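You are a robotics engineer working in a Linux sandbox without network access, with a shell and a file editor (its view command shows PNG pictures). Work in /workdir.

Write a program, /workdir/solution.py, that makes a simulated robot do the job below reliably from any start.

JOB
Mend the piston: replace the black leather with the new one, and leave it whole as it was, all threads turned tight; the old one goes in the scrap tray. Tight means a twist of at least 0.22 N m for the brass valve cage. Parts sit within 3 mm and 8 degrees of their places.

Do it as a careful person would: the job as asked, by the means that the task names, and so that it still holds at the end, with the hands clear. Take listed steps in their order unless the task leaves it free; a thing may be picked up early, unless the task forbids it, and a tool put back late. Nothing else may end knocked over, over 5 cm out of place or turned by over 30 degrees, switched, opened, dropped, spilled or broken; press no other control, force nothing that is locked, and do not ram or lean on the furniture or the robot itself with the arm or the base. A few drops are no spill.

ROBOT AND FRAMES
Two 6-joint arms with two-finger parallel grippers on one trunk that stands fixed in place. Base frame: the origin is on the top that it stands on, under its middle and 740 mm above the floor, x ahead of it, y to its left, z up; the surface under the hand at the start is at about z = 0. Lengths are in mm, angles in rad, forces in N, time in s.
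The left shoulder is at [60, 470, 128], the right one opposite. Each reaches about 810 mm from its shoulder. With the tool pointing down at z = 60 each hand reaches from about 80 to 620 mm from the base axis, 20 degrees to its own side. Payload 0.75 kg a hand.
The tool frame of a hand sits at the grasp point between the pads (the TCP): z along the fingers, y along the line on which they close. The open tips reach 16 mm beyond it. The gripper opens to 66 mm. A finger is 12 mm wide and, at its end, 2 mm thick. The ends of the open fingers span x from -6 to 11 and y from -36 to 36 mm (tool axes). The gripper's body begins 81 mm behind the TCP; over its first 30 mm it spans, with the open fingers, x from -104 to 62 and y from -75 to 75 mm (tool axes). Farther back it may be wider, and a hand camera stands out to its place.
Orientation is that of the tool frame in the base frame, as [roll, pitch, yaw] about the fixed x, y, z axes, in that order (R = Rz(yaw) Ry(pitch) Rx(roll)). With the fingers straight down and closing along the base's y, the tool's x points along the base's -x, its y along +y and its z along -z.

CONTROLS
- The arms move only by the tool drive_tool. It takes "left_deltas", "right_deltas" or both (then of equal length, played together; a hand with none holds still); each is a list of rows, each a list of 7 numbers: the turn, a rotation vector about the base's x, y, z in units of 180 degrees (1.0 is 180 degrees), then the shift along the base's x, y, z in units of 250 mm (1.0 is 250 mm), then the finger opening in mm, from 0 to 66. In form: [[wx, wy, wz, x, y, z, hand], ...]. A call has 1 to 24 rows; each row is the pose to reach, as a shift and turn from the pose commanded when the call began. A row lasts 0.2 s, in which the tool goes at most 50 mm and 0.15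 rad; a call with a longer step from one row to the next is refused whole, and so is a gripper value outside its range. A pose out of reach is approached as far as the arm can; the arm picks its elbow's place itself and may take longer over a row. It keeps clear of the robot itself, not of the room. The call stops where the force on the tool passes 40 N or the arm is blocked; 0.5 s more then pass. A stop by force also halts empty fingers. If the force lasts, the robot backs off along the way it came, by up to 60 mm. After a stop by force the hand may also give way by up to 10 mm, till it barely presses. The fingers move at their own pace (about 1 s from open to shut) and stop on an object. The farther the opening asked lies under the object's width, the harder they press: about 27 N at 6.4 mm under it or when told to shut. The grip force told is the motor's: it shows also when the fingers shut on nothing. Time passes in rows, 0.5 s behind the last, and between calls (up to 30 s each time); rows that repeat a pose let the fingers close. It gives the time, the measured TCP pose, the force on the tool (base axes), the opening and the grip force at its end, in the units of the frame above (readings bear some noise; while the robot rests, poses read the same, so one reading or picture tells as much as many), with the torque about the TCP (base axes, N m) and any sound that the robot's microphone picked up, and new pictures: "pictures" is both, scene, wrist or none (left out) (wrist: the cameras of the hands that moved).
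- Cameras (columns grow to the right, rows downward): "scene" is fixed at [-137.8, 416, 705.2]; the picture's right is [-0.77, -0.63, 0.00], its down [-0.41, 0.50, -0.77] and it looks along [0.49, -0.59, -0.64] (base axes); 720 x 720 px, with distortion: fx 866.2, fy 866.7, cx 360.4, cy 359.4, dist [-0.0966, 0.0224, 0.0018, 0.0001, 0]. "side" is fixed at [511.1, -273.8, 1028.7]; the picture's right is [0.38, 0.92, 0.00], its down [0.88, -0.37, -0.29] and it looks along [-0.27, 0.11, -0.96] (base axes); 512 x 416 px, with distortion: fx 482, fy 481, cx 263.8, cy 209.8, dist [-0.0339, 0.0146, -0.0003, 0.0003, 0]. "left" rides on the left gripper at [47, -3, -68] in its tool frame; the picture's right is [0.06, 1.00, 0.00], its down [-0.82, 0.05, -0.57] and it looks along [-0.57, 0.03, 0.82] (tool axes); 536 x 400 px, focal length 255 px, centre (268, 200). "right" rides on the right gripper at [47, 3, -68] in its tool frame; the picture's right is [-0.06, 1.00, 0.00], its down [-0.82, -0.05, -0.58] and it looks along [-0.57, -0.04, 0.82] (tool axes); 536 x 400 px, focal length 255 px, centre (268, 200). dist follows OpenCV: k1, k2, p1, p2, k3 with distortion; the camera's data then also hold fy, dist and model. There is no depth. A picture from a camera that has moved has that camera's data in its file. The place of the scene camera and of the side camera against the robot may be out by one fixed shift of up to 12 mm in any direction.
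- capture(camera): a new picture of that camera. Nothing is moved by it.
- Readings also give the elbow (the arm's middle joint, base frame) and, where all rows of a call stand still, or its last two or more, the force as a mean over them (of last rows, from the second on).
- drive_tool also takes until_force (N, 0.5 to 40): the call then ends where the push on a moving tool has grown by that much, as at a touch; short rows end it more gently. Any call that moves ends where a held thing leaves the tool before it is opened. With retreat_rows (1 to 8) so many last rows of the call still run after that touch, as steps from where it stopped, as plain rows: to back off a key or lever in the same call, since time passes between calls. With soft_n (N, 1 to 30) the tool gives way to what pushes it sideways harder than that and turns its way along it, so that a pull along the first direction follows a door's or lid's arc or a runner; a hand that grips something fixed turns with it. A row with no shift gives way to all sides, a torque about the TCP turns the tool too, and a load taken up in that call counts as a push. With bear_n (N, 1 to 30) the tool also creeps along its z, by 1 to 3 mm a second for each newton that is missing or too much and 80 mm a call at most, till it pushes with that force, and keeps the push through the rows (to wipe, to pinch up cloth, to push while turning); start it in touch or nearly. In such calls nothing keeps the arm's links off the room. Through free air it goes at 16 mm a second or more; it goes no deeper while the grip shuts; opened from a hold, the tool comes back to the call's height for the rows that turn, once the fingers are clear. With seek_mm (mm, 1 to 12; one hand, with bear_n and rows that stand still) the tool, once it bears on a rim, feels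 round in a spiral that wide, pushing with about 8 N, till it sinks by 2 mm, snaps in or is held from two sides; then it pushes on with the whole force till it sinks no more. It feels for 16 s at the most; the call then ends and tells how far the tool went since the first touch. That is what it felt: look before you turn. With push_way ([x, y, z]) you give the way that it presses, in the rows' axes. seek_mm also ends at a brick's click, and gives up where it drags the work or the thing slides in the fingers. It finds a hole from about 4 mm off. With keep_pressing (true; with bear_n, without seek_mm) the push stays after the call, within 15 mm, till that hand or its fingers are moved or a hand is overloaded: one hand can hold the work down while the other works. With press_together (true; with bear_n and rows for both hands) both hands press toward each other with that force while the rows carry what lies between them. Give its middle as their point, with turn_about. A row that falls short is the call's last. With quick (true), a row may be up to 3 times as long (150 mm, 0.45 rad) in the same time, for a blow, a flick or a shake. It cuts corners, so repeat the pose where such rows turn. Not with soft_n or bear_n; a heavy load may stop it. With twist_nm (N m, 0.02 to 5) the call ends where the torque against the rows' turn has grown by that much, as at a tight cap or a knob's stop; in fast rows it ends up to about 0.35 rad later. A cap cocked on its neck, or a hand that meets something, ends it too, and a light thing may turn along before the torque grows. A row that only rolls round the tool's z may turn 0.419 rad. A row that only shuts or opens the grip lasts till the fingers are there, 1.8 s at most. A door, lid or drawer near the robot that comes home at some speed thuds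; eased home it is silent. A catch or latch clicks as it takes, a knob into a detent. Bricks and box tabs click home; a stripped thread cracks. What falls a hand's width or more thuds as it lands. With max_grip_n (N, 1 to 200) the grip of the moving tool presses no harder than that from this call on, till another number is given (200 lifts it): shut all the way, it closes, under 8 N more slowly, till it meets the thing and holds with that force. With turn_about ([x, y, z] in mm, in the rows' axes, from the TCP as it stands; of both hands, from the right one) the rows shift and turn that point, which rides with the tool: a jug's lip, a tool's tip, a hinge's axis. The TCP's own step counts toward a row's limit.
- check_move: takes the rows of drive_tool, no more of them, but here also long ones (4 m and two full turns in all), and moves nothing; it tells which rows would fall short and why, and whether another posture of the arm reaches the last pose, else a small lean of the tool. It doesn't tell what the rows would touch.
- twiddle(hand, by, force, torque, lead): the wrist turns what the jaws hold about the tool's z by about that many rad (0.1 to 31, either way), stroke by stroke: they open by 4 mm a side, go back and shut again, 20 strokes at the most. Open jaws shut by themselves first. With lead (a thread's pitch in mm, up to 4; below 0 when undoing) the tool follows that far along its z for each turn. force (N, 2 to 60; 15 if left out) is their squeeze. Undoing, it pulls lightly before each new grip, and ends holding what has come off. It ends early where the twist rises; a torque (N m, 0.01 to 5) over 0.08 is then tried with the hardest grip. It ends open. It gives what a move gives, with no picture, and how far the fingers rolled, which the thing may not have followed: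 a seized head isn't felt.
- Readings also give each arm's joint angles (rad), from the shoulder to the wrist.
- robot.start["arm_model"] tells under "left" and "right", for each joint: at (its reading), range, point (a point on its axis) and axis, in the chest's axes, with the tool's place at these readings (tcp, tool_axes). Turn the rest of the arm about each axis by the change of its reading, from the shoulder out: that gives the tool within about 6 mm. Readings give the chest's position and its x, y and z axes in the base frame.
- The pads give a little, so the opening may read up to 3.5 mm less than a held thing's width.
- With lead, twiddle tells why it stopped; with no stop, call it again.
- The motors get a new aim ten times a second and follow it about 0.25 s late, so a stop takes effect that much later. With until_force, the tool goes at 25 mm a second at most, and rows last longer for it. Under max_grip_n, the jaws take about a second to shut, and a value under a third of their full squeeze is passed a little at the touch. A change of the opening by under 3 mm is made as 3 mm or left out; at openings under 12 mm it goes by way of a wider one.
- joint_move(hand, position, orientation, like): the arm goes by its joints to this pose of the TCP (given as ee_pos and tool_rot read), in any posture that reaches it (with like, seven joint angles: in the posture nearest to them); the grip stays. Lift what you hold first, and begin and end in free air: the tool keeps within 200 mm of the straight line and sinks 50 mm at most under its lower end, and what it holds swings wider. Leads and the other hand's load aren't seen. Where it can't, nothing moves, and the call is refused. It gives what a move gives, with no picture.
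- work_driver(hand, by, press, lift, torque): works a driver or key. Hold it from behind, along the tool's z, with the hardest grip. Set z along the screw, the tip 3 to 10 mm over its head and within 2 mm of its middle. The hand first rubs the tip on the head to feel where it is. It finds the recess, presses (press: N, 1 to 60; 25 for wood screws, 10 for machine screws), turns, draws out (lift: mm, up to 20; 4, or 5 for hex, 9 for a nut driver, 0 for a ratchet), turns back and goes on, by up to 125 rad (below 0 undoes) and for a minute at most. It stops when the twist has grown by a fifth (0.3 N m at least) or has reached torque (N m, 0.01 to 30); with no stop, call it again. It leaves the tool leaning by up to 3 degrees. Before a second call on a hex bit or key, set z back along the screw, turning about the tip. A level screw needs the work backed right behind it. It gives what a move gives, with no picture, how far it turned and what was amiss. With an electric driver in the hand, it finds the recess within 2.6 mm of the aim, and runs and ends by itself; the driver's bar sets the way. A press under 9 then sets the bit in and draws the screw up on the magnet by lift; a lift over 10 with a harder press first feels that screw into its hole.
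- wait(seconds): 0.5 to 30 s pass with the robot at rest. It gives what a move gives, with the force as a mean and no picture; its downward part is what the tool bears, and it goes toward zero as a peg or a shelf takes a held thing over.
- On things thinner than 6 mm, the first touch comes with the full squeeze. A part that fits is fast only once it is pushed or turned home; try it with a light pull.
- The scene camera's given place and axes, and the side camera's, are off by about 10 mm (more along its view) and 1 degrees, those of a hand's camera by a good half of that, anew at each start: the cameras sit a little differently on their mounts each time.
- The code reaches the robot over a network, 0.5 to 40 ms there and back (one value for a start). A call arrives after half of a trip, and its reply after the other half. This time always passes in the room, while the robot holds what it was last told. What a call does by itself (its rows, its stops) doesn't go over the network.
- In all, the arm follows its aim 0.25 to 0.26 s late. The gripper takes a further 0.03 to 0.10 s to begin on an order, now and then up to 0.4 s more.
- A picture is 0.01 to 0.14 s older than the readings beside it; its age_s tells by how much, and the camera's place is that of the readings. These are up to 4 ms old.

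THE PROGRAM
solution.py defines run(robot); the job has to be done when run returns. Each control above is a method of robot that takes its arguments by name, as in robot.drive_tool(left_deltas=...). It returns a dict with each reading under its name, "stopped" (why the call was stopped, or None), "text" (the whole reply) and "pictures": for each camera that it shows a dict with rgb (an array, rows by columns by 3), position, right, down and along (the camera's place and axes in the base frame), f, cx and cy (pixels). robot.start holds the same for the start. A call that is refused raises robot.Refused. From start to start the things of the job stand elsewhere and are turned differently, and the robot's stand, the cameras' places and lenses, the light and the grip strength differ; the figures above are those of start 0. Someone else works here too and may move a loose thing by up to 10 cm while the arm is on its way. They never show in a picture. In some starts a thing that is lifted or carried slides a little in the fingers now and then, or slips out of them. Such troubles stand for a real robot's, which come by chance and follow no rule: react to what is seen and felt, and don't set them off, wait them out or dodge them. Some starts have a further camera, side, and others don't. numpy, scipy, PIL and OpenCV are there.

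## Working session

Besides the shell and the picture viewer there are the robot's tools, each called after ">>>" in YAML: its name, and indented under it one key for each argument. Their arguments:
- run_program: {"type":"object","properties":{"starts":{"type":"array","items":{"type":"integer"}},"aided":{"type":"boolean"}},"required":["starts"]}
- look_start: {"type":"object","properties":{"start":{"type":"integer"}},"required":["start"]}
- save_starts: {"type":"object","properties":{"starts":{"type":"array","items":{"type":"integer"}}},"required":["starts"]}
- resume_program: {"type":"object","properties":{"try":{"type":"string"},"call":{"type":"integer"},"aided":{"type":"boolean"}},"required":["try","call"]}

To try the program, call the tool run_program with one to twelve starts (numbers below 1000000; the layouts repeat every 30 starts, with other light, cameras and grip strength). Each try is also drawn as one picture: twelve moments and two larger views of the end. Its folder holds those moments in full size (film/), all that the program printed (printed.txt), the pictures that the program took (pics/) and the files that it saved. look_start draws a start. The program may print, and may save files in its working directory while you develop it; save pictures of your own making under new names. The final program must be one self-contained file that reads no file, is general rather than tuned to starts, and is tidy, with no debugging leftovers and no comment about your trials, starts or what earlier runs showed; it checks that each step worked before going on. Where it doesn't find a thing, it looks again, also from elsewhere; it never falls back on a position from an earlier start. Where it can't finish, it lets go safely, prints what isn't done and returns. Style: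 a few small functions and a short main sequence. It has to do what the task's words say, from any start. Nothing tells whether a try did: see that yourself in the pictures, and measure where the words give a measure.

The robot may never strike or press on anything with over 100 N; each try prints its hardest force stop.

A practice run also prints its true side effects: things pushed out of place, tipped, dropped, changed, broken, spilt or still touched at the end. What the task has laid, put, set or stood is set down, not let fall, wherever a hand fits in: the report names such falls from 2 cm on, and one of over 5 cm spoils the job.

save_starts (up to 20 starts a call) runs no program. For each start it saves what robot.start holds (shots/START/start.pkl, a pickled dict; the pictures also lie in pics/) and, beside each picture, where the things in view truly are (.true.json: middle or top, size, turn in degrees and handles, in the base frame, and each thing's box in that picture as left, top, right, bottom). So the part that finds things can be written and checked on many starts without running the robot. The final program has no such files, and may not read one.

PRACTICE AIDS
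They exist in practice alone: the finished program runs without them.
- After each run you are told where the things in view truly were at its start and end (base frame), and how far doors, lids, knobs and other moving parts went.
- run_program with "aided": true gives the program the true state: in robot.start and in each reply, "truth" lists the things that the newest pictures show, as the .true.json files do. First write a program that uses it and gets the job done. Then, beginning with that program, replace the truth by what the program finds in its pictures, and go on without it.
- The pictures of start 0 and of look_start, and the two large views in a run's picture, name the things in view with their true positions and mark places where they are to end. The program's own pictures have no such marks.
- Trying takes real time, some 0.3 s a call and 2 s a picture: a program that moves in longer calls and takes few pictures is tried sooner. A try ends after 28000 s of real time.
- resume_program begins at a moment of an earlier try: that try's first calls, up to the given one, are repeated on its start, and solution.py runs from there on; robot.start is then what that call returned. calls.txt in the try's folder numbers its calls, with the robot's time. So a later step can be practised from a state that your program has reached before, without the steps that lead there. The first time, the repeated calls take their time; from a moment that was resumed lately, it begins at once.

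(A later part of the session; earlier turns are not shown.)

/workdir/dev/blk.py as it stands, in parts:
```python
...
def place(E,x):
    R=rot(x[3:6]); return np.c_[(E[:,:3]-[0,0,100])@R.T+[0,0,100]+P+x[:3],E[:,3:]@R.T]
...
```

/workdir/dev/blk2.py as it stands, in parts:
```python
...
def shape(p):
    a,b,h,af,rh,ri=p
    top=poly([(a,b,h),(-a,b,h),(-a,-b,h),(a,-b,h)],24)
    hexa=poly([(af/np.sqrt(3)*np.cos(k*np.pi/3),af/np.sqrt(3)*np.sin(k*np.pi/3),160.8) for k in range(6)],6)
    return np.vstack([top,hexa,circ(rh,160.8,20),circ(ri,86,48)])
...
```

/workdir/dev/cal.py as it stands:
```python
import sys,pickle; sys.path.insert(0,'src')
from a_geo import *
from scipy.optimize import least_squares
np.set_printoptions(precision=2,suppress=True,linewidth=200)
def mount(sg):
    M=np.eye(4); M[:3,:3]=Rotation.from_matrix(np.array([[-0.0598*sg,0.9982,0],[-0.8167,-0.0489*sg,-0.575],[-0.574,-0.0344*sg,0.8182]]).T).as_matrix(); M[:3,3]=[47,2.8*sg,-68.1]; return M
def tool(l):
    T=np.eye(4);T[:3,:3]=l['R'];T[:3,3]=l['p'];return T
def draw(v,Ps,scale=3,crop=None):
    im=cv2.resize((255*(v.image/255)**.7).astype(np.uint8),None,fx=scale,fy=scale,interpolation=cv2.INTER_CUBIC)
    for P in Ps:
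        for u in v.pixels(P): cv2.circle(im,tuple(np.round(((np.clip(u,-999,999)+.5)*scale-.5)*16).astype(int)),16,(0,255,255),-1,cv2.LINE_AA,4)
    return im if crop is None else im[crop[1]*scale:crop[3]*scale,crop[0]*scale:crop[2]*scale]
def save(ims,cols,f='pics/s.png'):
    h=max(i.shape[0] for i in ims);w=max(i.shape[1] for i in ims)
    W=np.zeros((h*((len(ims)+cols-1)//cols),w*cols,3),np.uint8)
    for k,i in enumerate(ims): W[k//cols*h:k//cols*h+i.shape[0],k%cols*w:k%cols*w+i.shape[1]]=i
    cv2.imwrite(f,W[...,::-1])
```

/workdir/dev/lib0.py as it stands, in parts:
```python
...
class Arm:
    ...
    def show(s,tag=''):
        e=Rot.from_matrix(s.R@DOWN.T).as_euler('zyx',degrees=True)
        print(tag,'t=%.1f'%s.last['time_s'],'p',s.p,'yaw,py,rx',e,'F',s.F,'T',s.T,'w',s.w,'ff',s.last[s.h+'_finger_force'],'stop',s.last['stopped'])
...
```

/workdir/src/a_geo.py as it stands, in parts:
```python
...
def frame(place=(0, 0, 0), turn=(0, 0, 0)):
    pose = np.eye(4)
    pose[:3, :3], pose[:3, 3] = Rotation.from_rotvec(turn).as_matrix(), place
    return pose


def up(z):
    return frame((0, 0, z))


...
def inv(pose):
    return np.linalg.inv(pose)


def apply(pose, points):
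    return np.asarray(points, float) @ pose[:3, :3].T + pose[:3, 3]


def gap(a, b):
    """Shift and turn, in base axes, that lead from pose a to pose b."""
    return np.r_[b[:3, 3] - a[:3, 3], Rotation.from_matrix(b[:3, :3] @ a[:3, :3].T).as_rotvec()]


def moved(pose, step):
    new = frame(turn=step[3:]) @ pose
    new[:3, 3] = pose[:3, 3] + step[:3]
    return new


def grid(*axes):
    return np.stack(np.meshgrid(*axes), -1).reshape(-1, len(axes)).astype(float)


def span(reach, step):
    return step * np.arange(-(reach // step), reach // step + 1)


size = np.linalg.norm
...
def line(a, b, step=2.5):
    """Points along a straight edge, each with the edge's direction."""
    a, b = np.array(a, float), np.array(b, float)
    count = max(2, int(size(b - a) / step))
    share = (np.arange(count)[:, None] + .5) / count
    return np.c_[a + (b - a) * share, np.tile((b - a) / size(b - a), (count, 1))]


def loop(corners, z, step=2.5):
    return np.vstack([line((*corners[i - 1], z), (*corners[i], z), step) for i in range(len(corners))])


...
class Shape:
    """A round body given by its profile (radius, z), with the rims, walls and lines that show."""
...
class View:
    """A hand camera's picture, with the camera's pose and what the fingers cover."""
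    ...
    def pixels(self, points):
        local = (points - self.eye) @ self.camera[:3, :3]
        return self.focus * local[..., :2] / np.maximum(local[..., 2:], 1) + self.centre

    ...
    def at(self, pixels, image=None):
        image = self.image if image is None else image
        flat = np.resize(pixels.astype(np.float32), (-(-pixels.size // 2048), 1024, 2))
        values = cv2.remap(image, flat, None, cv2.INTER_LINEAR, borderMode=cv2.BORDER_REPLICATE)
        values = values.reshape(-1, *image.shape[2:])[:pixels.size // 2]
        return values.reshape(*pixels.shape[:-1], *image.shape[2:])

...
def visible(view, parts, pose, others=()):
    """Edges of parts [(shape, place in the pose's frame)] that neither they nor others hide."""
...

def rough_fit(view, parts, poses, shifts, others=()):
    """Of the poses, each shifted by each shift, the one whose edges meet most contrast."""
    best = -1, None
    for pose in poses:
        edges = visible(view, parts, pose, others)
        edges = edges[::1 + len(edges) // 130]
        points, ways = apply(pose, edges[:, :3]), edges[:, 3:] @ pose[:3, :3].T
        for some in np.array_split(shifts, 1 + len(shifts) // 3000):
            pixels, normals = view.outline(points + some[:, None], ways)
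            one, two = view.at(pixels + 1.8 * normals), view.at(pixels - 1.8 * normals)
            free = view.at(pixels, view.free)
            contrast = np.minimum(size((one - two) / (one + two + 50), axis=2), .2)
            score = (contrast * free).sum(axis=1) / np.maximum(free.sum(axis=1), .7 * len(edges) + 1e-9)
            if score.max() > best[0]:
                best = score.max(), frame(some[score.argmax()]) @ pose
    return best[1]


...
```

View /workdir/pics/s.png

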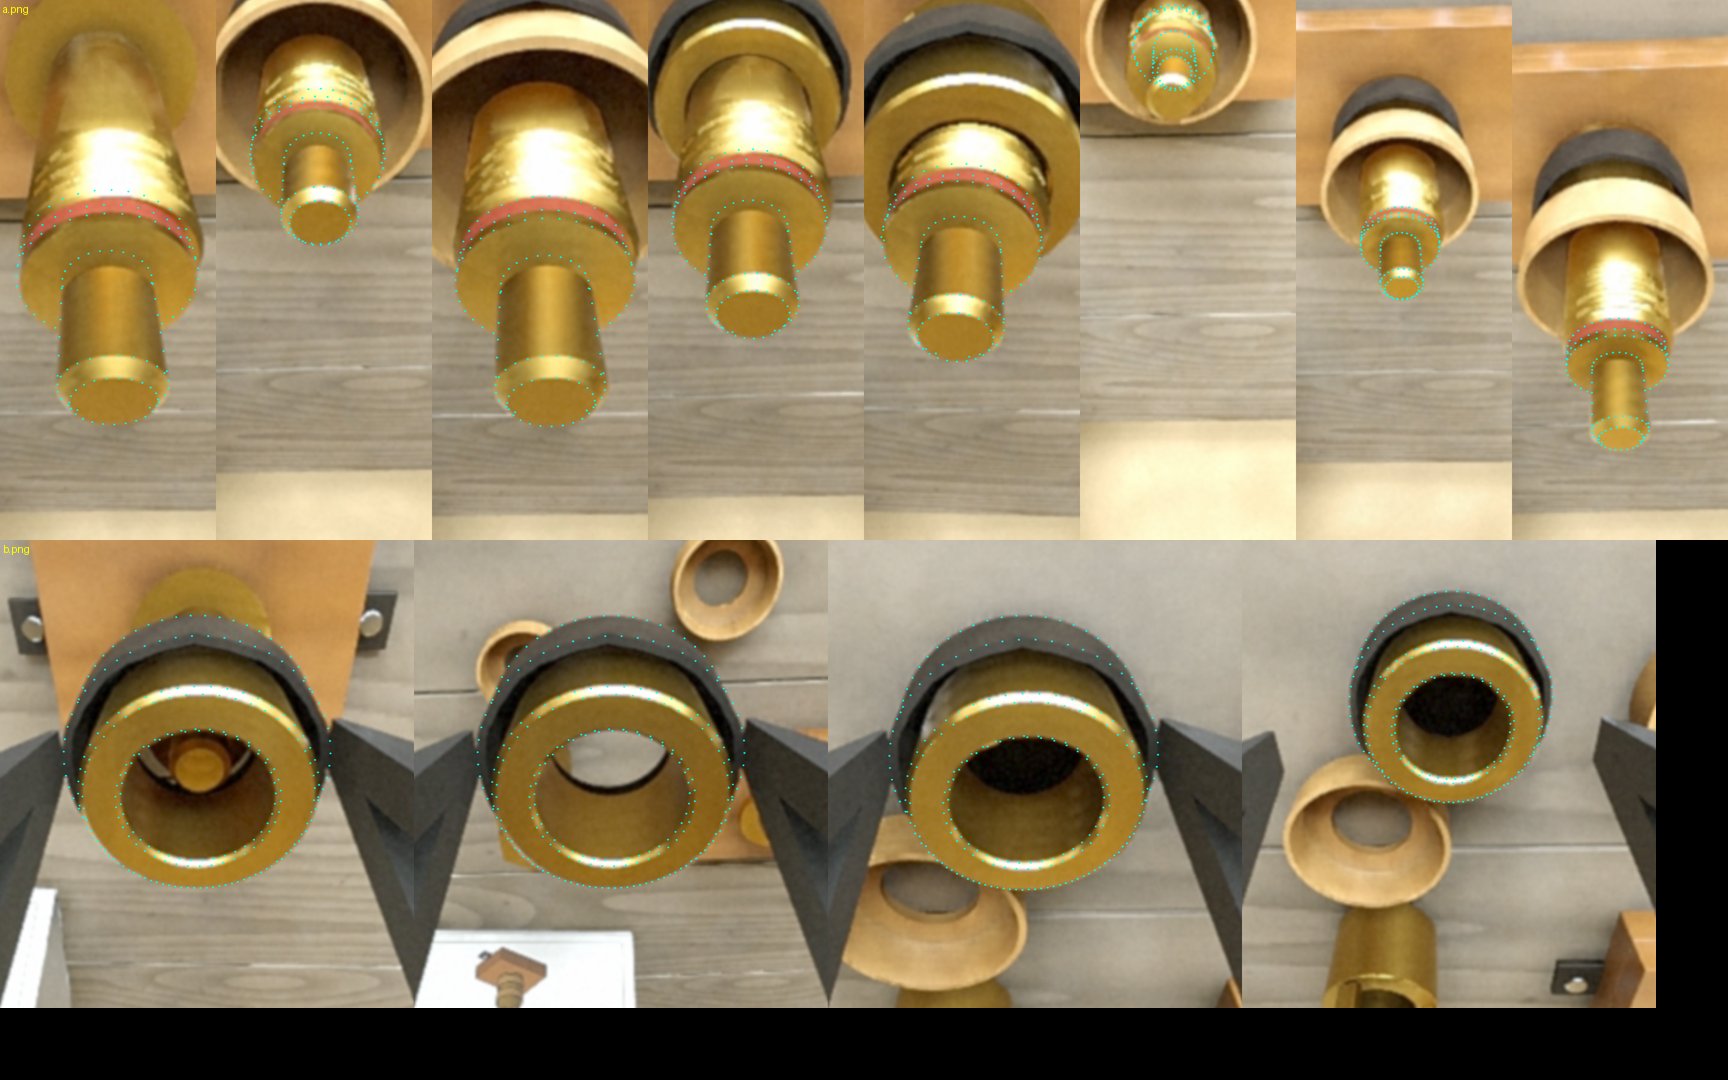

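```bash
cd /workdir; python3 - <<'E'
import pickle,numpy as np,cv2
np.set_printoptions(precision=2,suppress=True,linewidth=200)
d=pickle.load(open('shots/0/start.pkl','rb')); print(d.keys()); 
for k,v in d['arm_model']['right'].items(): print(k,v)
print(d['arm_model']['left']['range'],d['arm_model']['left']['point'][:2])
for s in (0,1,3,4,6,11,15,20):
    L=pickle.load(open(f'runs/009_start{s}/log.pkl','rb')); l=L[2]; im=cv2.GaussianBlur(l['pic']['rgb'].astype(np.float32),(0,0),1)+10
    c=np.stack([np.log(im[...,0]/im[...,2]),np.log(im[...,0]/im[...,1]),np.log(im.mean(2))],-1)
    m=np.median(c[20:200,190:340].reshape(-1,3),0); out='%d tab %s'%(s,m)
    for t in l['truth']:
        if 'box' in t and (t['name'] in('brass valve cage','piston leaflet') or (t['name']=='new leather' and t['centre'][2]<30)):
            b=t['box']; r=c[max(b[1],0):b[3],max(b[0],0):b[2]].reshape(-1,3)-m
            if 'leaf' in t['name']: r=r[r[:,2]>np.percentile(r[:,2],70)]
            else: r=r[r[:,0]>np.percentile(r[:,0],55)]
            out+=' %s %s'%(t['name'][-7:],np.median(r,0))
    print(out,'p99 table',np.percentile(c[20:150,190:340].reshape(-1,3)-m,99,axis=0))
E
```

```text
dict_keys(['stopped', 'text', 'time_s', 'left_ee_pos', 'left_tool_rot', 'left_contact_force', 'left_torque', 'left_grip_width', 'left_finger_force', 'left_joint angles', 'left_elbow', 'right_ee_pos', 'right_tool_rot', 'right_contact_force', 'right_torque', 'right_grip_width', 'right_finger_force', 'right_joint angles', 'right_elbow', 'chest position', 'chest axes', 'pictures', 'arm_model'])
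at [0.64525, -0.12601, 0.0, 1.44688, 0.0007, 1.83382, 0.64193]
range [[-3.05433, 3.05433], [-1.81514, 1.22173], [0.0, 0.0], [0.03491, 3.10669], [-3.05433, 3.05433], [-1.8326, 2.19911], [-3.05433, 3.05433]]
point [[60.0, -470.0, -48.0], [60.0, -470.0, 0.0], [60.0, -470.0, 0.0], [77.1, -457.1, 305.1], [231.9, -340.6, 354.6], [309.3, -282.3, 379.3], [308.2, -283.1, 274.6]]
axis [[0.0, 0.0, 1.0], [-0.6014, 0.799, 0.0], [0.0, 0.0, 0.0], [-0.6014, 0.799, 0.0], [0.7741, 0.5827, 0.2473], [-0.6015, 0.7988, 0.0007], [-0.011, -0.0074, -0.9999]]
slides [False, False, False, False, False, False, False]
tcp [307.2, -283.8, 179.6]
tool_axes [[-0.9999, -0.0027, 0.0102], [-0.0028, 1.0, -0.0073], [-0.0102, -0.0074, -0.9999]]
[[-3.05433, 3.05433], [-1.81514, 1.22173], [0.0, 0.0], [0.03491, 3.10669], [-3.05433, 3.05433], [-1.8326, 2.19911], [-3.05433, 3.05433]] [[60.0, 470.0, -48.0], [60.0, 470.0, 0.0]]
0 tab [0.2  0.06 5.  ] p99 table [0.05 0.02 0.12]
1 tab [0.26 0.11 5.18] p99 table [0.05 0.02 0.11]
3 tab [0.27 0.14 4.87] p99 table [0.04 0.02 0.13]
4 tab [0.22 0.08 4.95] p99 table [0.62 0.46 0.1 ]
6 tab [0.13 0.06 5.04] p99 table [0.46 0.37 0.11]
11 tab [0.38 0.16 4.83] p99 table [0.26 0.09 0.11]
15 tab [0.12 0.03 5.08] p99 table [0.55 0.41 0.1 ]
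20 tab [0.1  0.05 5.22] p99 table [0.05 0.02 0.12]
```

```bash
cd /workdir; cat > src/b_parts.py <<'E'


# ---------------------------------------------------------------- the things of the job (mm)

def rounded(x, y, radius=0.):
    """Corners of a rectangle of half sides x and y."""
    turns = np.linspace(0, np.pi / 2, 3) if radius else [0]
    return [(sx * (x - radius) + radius * np.cos(a + k * np.pi / 2), sy * (y - radius) + radius * np.sin(a + k * np.pi / 2))
            for k, (sx, sy) in enumerate([(1, 1), (-1, 1), (-1, -1), (1, -1)]) for a in turns]


HEXAGON = [(18.15 * np.cos(a), 18.15 * np.sin(a)) for a in np.arange(6) * np.pi / 3]
CUP = [(14.7, 0), (26, 0), (28, 4), (28, 18), (26, 18), (24, 4), (14.7, 4)]

BLOCK = Shape([(0, 0), (60, 0), (60, 29), (0, 29)], lines=[loop(rounded(44.8, 60), 29, 4), loop(rounded(45, 60), 0, 4)],
              radius=lambda x, y: np.maximum(abs(x) * 4 / 3, abs(y)))
STEM = Shape([(0, 33), (26, 33), (26, 38), (14, 38), (14, 104), (12.5, 106), (0, 106)],
             rims=[(26, 38), (14, 38)], walls=[(14, 40, 104)])
POPPET = Shape([(0, 0), (12.5, 0), (12.5, 5.5), (5, 5.5), (6.2, 20), (4.8, 21.7), (0, 21.7)],
               rims=[(12.4, 0), (12.5, 3.1), (12.5, 5.3), (6.2, 20.1), (4.8, 21.7)])
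LEATHER = Shape(CUP, rims=[(28, 18), (26.1, 18), (14.7, 4), (14.7, 0), (28, 3.9)])
WORN = Shape(CUP, rims=[(27.7, 17.5), (14.7, 4), (14.7, 0), (28, 3.5)])
RING = Shape([(14.6, 0), (22.5, 0), (22.5, 25), (21.4, 26), (15.4, 26), (14.6, 25)],
             rims=[(22.5, 24.9), (21.4, 26), (14.5, 25.1), (15.3, 26), (14.9, 0), (22.5, .8)], walls=[(22.5, 1, 25)])
CAGE = Shape([(14.5, 0), (22.5, 0), (22.5, 37), (14.5, 37), (14.5, 65), (21.6, 65), (21.6, 69), (16.5, 69),
              (16.5, 89), (0, 89), (0, 60), (14.5, 60)],
             rims=[(5.8, 89), (21.6, 68.9), (21.6, 65), (22.4, 37.3), (22.5, .5)], walls=[(22.5, 1, 37)],
             lines=[loop(HEXAGON, 89, 2)] + [line((*corner, 70), (*corner, 88)) for corner in HEXAGON])
TRAY = Shape(lines=[loop(rounded(70, 55, 12), 30, 5)])


class Part:
    """A loose part: its look, its seat on the piston, and where and how it is gripped."""

    def __init__(self, name, shape, colour, seat, height, grip, width):
        self.name, self.shape, self.colour, self.seat = name, shape, colour, seat
        self.height, self.grip, self.width = height, grip, width
        self.pose = None
E
cat > src/c_arm.py <<'E'


# ---------------------------------------------------------------- an arm with its hand and camera

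JOINTS = [0, 1, 3, 4, 5, 6]
FRICTION = np.array([.003, .012, .009, .004, .006, .004])
OPEN = 66.


def finger_lines(width, side, margin=0.):
    """Corners of a finger's outline in the tool frame: inner edge, tip, outer edge."""
    y = side * (width / 2 - margin)
    back, front = np.array([-1.7 - margin, y, 16 + margin]), np.array([8.3 + margin, y, 16 + margin])
    outer = front + [0, side * (1.55 + 2 * margin), 0]
    return back + 70 * np.array([-.354, side * .096, -1]), back, front, outer, outer + 28 * np.array([.2, side * .44, -1])


class Arm:
    def __init__(self, robot, side):
        self.robot, self.side = robot, side
        model, chest = robot.start["arm_model"][side], np.array(robot.start["chest position"])
        self.zero, self.limits = np.array(model["at"])[JOINTS], np.array(model["range"])[JOINTS]
        self.pivots, self.axes = np.array(model["point"])[JOINTS] + chest, np.array(model["axis"])[JOINTS]
        self.tool = frame(model["tcp"] + chest, Rotation.from_matrix(np.transpose(model["tool_axes"])).as_rotvec())
        self.read(robot.start)
        self.aim, self.opening = self.pose, OPEN
        self.sag, self.way, self.friction = np.zeros(6), np.zeros(6), FRICTION.copy()
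        sign = 1 if side == "right" else -1
        axes = [[-.0598 * sign, .9982, 0], [-.8167, -.0489 * sign, -.575], [-.574, -.0344 * sign, .8182]]
        self.mount = frame((47, 2.8 * sign, -68.1), Rotation.from_matrix(np.transpose(axes)).as_rotvec())

    def read(self, reply):
        self.pose = frame(reply[self.side + "_ee_pos"], Rotation.from_euler("xyz", reply[self.side + "_tool_rot"]).as_rotvec())
        self.joints = self.solve(self.pose, np.array(reply[self.side + "_joint angles"])[JOINTS])
        self.width, self.torque = reply[self.side + "_grip_width"], np.array(reply[self.side + "_torque"])
        self.reply = reply

    def forward(self, joints):
        """Tool pose at these joint angles, and its rate of change with each."""
        chain, pivots, axes = np.eye(4), [], []
        for pivot, axis, angle in zip(self.pivots, self.axes, joints - self.zero):
            pivots.append(apply(chain, pivot))
            axes.append(chain[:3, :3] @ axis)
            link = frame(turn=axis * angle)
            link[:3, 3] = pivot - link[:3, :3] @ pivot
            chain = chain @ link
        pose = chain @ self.tool
        return pose, np.c_[np.cross(axes, pose[:3, 3] - np.array(pivots)), axes].T

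    def solve(self, goal, joints):
        for _ in range(40):
            pose, rates = self.forward(joints)
            step = np.linalg.lstsq(rates, gap(pose, goal), rcond=None)[0]
            joints = joints + step * min(1, .3 / (abs(step).max() + 1e-9))
            if abs(step).max() < 1e-4:
                break
        return joints

    def bearing(self, place):
        """Direction from the shoulder to a place: the hand's heading there with the wrist in the middle."""
        return np.arctan2(*(place[:2] - self.pivots[0, :2])[::-1])

    def posture(self, goal):
        bearing = self.bearing(goal[:3, 3])
        roll = (bearing - np.arctan2(goal[1, 1], goal[0, 1]) + 1.5 * np.pi) % (2 * np.pi) - np.pi
        return self.solve(goal, np.array([bearing, .3, 1., 0, 1.6, roll]))

    def reaches(self, goal):
        joints = self.posture(goal)
        inside = np.minimum(joints - self.limits[:, 0], self.limits[:, 1] - joints) > .04
        return inside.all() and size(gap(self.forward(joints)[0], goal)) < 1

    def drive(self, aims, **options):
        steps = [gap(self.aim, aim) for aim in aims]
        rows = [[*(step[3:] / np.pi).tolist(), *(step[:3] / 250).tolist(), float(self.opening)] for step in steps]
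        self.read(self.robot.drive_tool(**{self.side + "_deltas": rows, "pictures": "none", **options}))
        self.aim = self.pose if self.reply["stopped"] else aims[-1]
        return not self.reply["stopped"]

    def move(self, goal, pace=30., give=99.):
        """Goes straight to goal, leading each joint by its sag and friction; False if it was stopped.

        What is missed teaches the lead for the next move, unless the hand ends over give mm too high.
        """
        start, first, last = self.pose, self.joints, self.posture(goal)
        step = gap(start, goal)
        count = int(1 + max(size(step[:3]) / pace, abs(last - first).max() / .08))
        joints, way_before, aims = first, self.way, []
        for share in np.arange(1, count + 1) / count:
            pose = self.forward(first + share * (last - first))[0]
            pose[:3, 3] = start[:3, 3] + share * step[:3]
            before, joints = joints, self.solve(pose, joints)
            self.way = np.where(abs(joints - before) > .0007 / count, np.sign(joints - before), self.way)
            if not aims:
                aims.append(self.forward(first + self.sag + self.way * self.friction)[0])
            aims.append(self.forward(joints + self.sag + self.way * self.friction)[0])
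        for index in range(0, len(aims), 24):
            if not self.drive(aims[index:index + 24]):
                return False
        if self.pose[2, 3] - goal[2, 3] < give:
            miss = np.clip(joints - self.joints, -.03, .03) * (abs(last - first) > .0007)
            turned = (self.way * way_before < 0) * (size(step[:3]) < 25)
            friction = np.clip(self.friction + turned * self.way * miss / 2, .5 * FRICTION, 1.8 * FRICTION)
            self.sag = np.clip(self.sag + miss - self.way * (friction - self.friction), -.06, .06)
            self.friction = friction
        return True

    def settle(self, goal, within=.5, pace=30.):
        """Moves till the hand is that near to goal."""
        for _ in range(7):
            if not self.move(goal, pace):
                return False
            miss = gap(self.pose, goal)
            if size(miss[:3]) < within and size(miss[3:]) < within / 80:
                break
        return True

    def travel(self, goal, height, within=2.):
        """Up to a safe height, across, and down to goal."""
        rise, fall = (up(max(0, height - pose[2, 3])) @ pose for pose in (self.pose, goal))
        if size(goal[:2, 3] - self.pose[:2, 3]) > 15:
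            if rise[2, 3] > self.pose[2, 3] + 5 and not self.move(rise):
                return False
            if fall[2, 3] > goal[2, 3] + 5 and not self.move(fall):
                return False
        return self.settle(goal, within)

    def slide(self, goal, step):
        """Moves along the hand's way in short steps; False where something holds it up."""
        start, whole = self.pose, gap(self.pose, goal)
        count = int(1 + size(whole[:3]) / step)
        for share in np.arange(1, count + 1) / count:
            stage = moved(goal, np.r_[(share - 1) * (start[2, 3] - goal[2, 3]) * goal[:3, 2] / -goal[2, 2], 0, 0, 0])
            if not self.move(stage, 4, give=1.5) or self.pose[2, 3] - stage[2, 3] > 3.5:
                return False
        return True

    def grip(self, opening, force=200):
        self.opening = opening
        self.drive([self.aim], max_grip_n=force)
        return self.width

    def look(self):
        self.drive([self.aim], pictures="wrist")
        picture = self.reply["pictures"][self.side]
        lens = View(picture, self.mount)
        covered = []
        for side in (-1, 1):
            outline = lens.pixels(np.array(finger_lines(self.width, side, .9)))
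            covered.append(np.vstack([outline, outline[-1] + [side * 600, 60], [outline[0, 0] + side * 600, 900]]))
        return View(picture, self.pose @ self.mount, covered)

    def calibrate(self, picture):
        """Finds how the camera sits on the hand from where the open fingers show."""
        lines = []
        for side in (-1, 1):
            root, back, front, outer, top = finger_lines(OPEN, side)
            chain = [((root + back) / 2, back, 2), (back, front, 1.2), (outer, top, 1.5)]
            lines += [line(*(ends if side < 0 else ends[::-1]), step) for *ends, step in chain]
        fingers, view = [(Shape(lines=lines), np.eye(4))], View(picture, self.mount)
        shifts = grid(span(16, 1), span(16, 1), span(32, 2)) @ self.mount[:3, :3].T
        pose = rough_fit(view, fingers, [np.eye(4)], shifts, dark=True)
        pose, match = fit([view], fingers, pose, (5, 5, .008, .008), reaches=(5, 3, 2, 2))
        if match > .55:
            self.mount = inv(pose) @ self.mount
        return match > .55
E
python3 - <<'E'
s=open('/workdir/src/a_geo.py').read()
s=s.replace('def rough_fit(view, parts, poses, shifts, others=()):\n    """Of the poses, each shifted by each shift, the one whose edges meet most contrast."""','def rough_fit(view, parts, poses, shifts, others=(), dark=False):\n    """Of the poses, each shifted by each shift, the one whose edges meet most contrast.\n\n    With dark, contrast counts only where it is darker on the left of an edge.\n    """')
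s=s.replace('''            contrast = np.minimum(size((one - two) / (one + two + 50), axis=2), .2)
''','''            contrast = (one - two) / (one + two + 50)
            contrast = np.clip(contrast.mean(axis=2), -.15, .3) if dark else np.minimum(size(contrast, axis=2), .2)
''')
open('/workdir/src/a_geo.py','w').write(s)
E
cat > dev/t1.py <<'E'
import pickle,time
exec(open('src/a_geo.py').read()+open('src/b_parts.py').read()+open('src/c_arm.py').read())
np.set_printoptions(precision=2,suppress=True,linewidth=200)
_fit=fit
def fit(*a,**k):
    global Q; r=_fit(*a,**k); Q=r[1]; return r
class R: pass
qs=[]
for s in range(30):
    r=R(); r.start=pickle.load(open(f'shots/{s}/start.pkl','rb'))
    for h in('left','right'):
        a=Arm(r,h); m=a.mount.copy(); t=time.time(); ok=a.calibrate(r.start['pictures'][h]); g=gap(m,a.mount); qs.append(Q)
        if s<3 or Q<.8: print(s,h,ok,'%.2f'%Q,g[:3],np.degrees(g[3:]),'%.1fs'%(time.time()-t))
print(np.sort(qs))
E
python3 dev/t1.py
```

```text
0 left True 0.93 [-3.48  3.26 -4.54] [ 0.01 -0.07 -0.37] 0.8s
0 right True 0.98 [ 3.15 -2.79  0.4 ] [ 0.72  0.22 -0.36] 0.6s
1 left True 0.96 [ 5.44 -5.57  4.96] [-0.27 -0.51 -0.25] 0.6s
1 right True 0.98 [-5.44  1.33  0.84] [-0.19 -0.33 -0.4 ] 0.6s
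2 left True 0.90 [-0.75  2.16 -8.02] [ 0.08 -0.43 -0.26] 0.6s
2 right True 0.96 [-1.47  0.32 -0.84] [ 0.34 -0.47  0.24] 0.5s
6 left False 0.49 [0. 0. 0.] [0. 0. 0.] 0.6s
8 left False 0.49 [0. 0. 0.] [0. 0. 0.] 0.9s
[0.49 0.49 0.9  0.9  0.92 0.92 0.92 0.93 0.93 0.93 0.93 0.93 0.93 0.94 0.94 0.94 0.94 0.94 0.94 0.95 0.95 0.95 0.96 0.96 0.96 0.96 0.96 0.96 0.96 0.96 0.97 0.97 0.97 0.97 0.97 0.97 0.97 0.97 0.97
 0.97 0.97 0.97 0.97 0.98 0.98 0.98 0.98 0.98 0.98 0.98 0.98 0.98 0.98 0.98 0.98 0.99 0.99 0.99 0.99 0.99]
```

```bash
cd /workdir; cat > dev/t1b.py <<'E'
exec(open('dev/t1.py').read().split("qs=[]")[0])
exec(open('dev/cal.py').read().split("def tool")[1].split("return T\n")[1])
ims=[]
_rf=rough_fit
def rough_fit(v,parts,*a,**k):
    p=_rf(v,parts,*a,**k); print(v.camera[:3,:3].T@p[:3,3]); ims.append(draw(v,[apply(p,parts[0][0].fixed[:,:3])],2)); return p
for s in(6,8):
    r=R(); r.start=pickle.load(open(f'shots/{s}/start.pkl','rb')); a=Arm(r,'left'); a.calibrate(r.start['pictures']['left'])
save(ims,2)
E
python3 dev/t1b.py
```

```text
[ 2.  3. -4.]
[-2. -4. -8.]
```

View /workdir/pics/s.png

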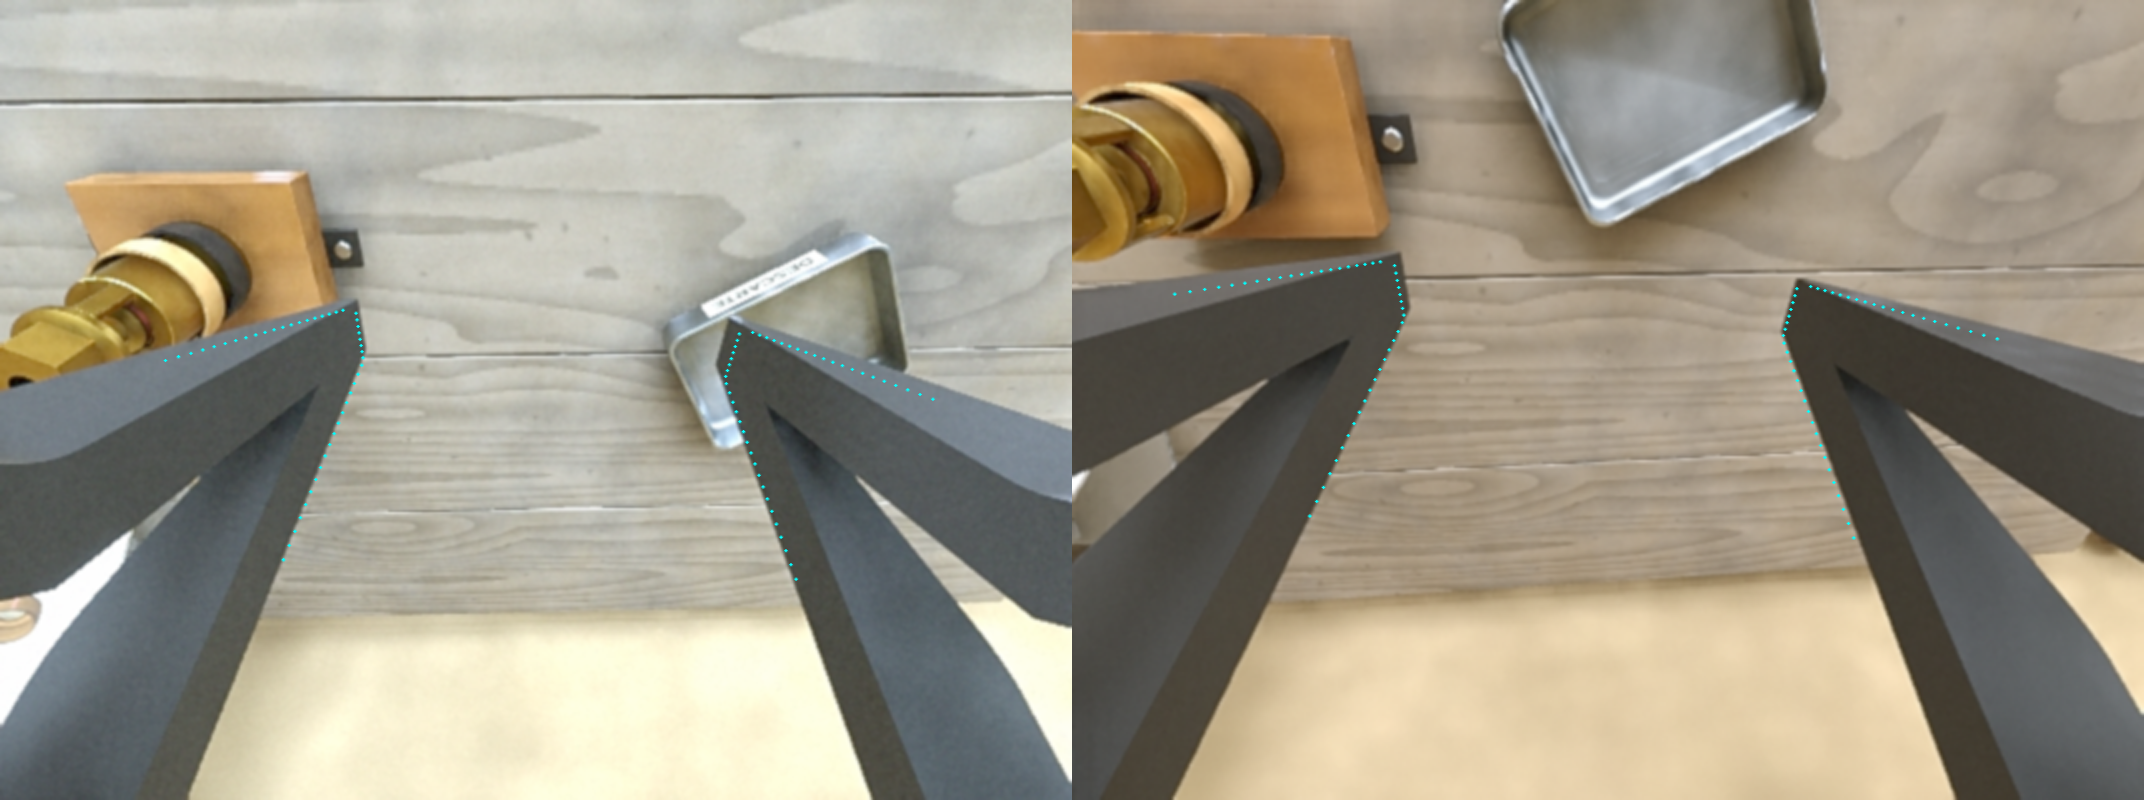

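```bash
cd /workdir; sed -i 's/one, two = view.at(pixels + 1.8 \* normals), view.at(pixels - 1.8 \* normals)/one, two = (view.at(pixels + side * (2.6 if dark else 1.8) * normals) for side in (1, -1))/; s/-.15, .3) if dark/-.2, .4) if dark/' src/a_geo.py; python3 dev/t1.py | tail -4
```

```text
16 left True 0.67 [-5.47 -1.17  4.28] [-0.45  0.07 -0.44] 0.6s
26 left False 0.49 [0. 0. 0.] [0. 0. 0.] 0.6s
[0.49 0.49 0.67 0.9  0.9  0.92 0.92 0.92 0.92 0.93 0.93 0.93 0.93 0.93 0.94 0.94 0.94 0.94 0.94 0.94 0.95 0.95 0.95 0.96 0.96 0.96 0.96 0.96 0.96 0.97 0.97 0.97 0.97 0.97 0.97 0.97 0.97 0.97 0.97
 0.97 0.97 0.97 0.97 0.98 0.98 0.98 0.98 0.98 0.98 0.98 0.98 0.98 0.98 0.98 0.98 0.99 0.99 0.99 0.99 0.99]
```

```bash
cd /workdir; python3 - <<'E'
s=open('src/a_geo.py').read()
a=s.index('def rough_fit'); b=s.index('def fit(')
s=s[:a]+'''def likely(view, parts, poses, shifts, others=(), count=5):
    """Of the poses, each shifted by each shift, a few unlike ones whose edges meet most contrast."""
    scores = []
    for pose in poses:
        edges = visible(view, parts, pose, others)
        edges = edges[::1 + len(edges) // 130]
        points, ways = apply(pose, edges[:, :3]), edges[:, 3:] @ pose[:3, :3].T
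        for some in np.array_split(shifts, 1 + len(shifts) // 3000):
            pixels, normals = view.outline(points + some[:, None], ways)
            one, two = view.at(pixels + 2 * normals), view.at(pixels - 2 * normals)
            free = view.at(pixels, view.free)
            contrast = np.minimum(size((one - two) / (one + two + 50), axis=2), .2)
            scores.append((contrast * free).sum(axis=1) / np.maximum(free.sum(axis=1), .7 * len(edges) + 1e-9))
    marks = np.vstack([apply(place, shape.fixed[::9, :3]) for shape, place in parts])
    chosen, images = [], []
    for index in np.argsort(-np.concatenate(scores))[:400]:
        pose = frame(shifts[index % len(shifts)]) @ poses[index // len(shifts)]
        image = view.pixels(apply(pose, marks))
        if len(chosen) < count and all(size(image - other, axis=1).mean() > 4 for other in images):
            chosen.append(pose)
            images.append(image)
    return chosen


'''+s[b:]+'''

def search(view, parts, poses, shifts, spread, others=(), count=5):
    """The best fit that starts from one of the likely poses, and its share of matching edges."""
    fits = [fit([view], parts, pose, spread, others) for pose in likely(view, parts, poses, shifts, others, count)]
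    return max(fits, key=lambda result: result[1], default=(None, 0.))
'''
open('src/a_geo.py','w').write(s)
s=open('src/c_arm.py').read()
a=s.index('        lines = []\n'); b=s.index('        if match > .55')
s=s[:a]+'''        lines = []
        for side in (-1, 1):
            root, back, front, outer, top = finger_lines(OPEN, side)
            lines += [line((root + back) / 2, back, 2), line(back, front, 1.2), line(outer, top, 1.5)]
        shifts = grid(span(16, .8), span(16, .8), span(32, 2)) @ self.mount[:3, :3].T
        pose, match = search(View(picture, self.mount), [(Shape(lines=lines), np.eye(4))], [np.eye(4)], shifts,
                             (5, 5, .008, .008), count=8)
'''+s[b:].replace('.55','.8')
open('src/c_arm.py','w').write(s)
E
sed -i 's/^_fit=fit/_fit=search/; s/^def fit(/def search(/' dev/t1.py; python3 dev/t1.py | tail -8
```

```text
0 left True 0.93 [-3.48  3.27 -4.54] [ 0.02 -0.07 -0.36] 0.9s
0 right True 0.98 [ 3.14 -2.8   0.39] [ 0.72  0.23 -0.36] 0.8s
1 left True 0.96 [ 5.44 -5.56  4.96] [-0.26 -0.51 -0.25] 0.8s
1 right True 0.98 [-5.44  1.33  0.85] [-0.19 -0.33 -0.4 ] 0.9s
2 left True 0.90 [-0.77  2.18 -8.02] [ 0.09 -0.41 -0.25] 0.8s
2 right True 0.96 [-1.46  0.32 -0.83] [ 0.34 -0.47  0.24] 0.8s
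[0.9  0.9  0.92 0.92 0.92 0.93 0.93 0.93 0.93 0.93 0.93 0.93 0.94 0.94 0.94 0.94 0.95 0.95 0.95 0.95 0.95 0.96 0.96 0.96 0.96 0.96 0.96 0.97 0.97 0.97 0.97 0.97 0.97 0.97 0.97 0.97 0.97 0.97 0.97
 0.97 0.97 0.97 0.98 0.98 0.98 0.98 0.98 0.98 0.98 0.98 0.98 0.98 0.98 0.98 0.98 0.99 0.99 0.99 0.99 0.99]
```

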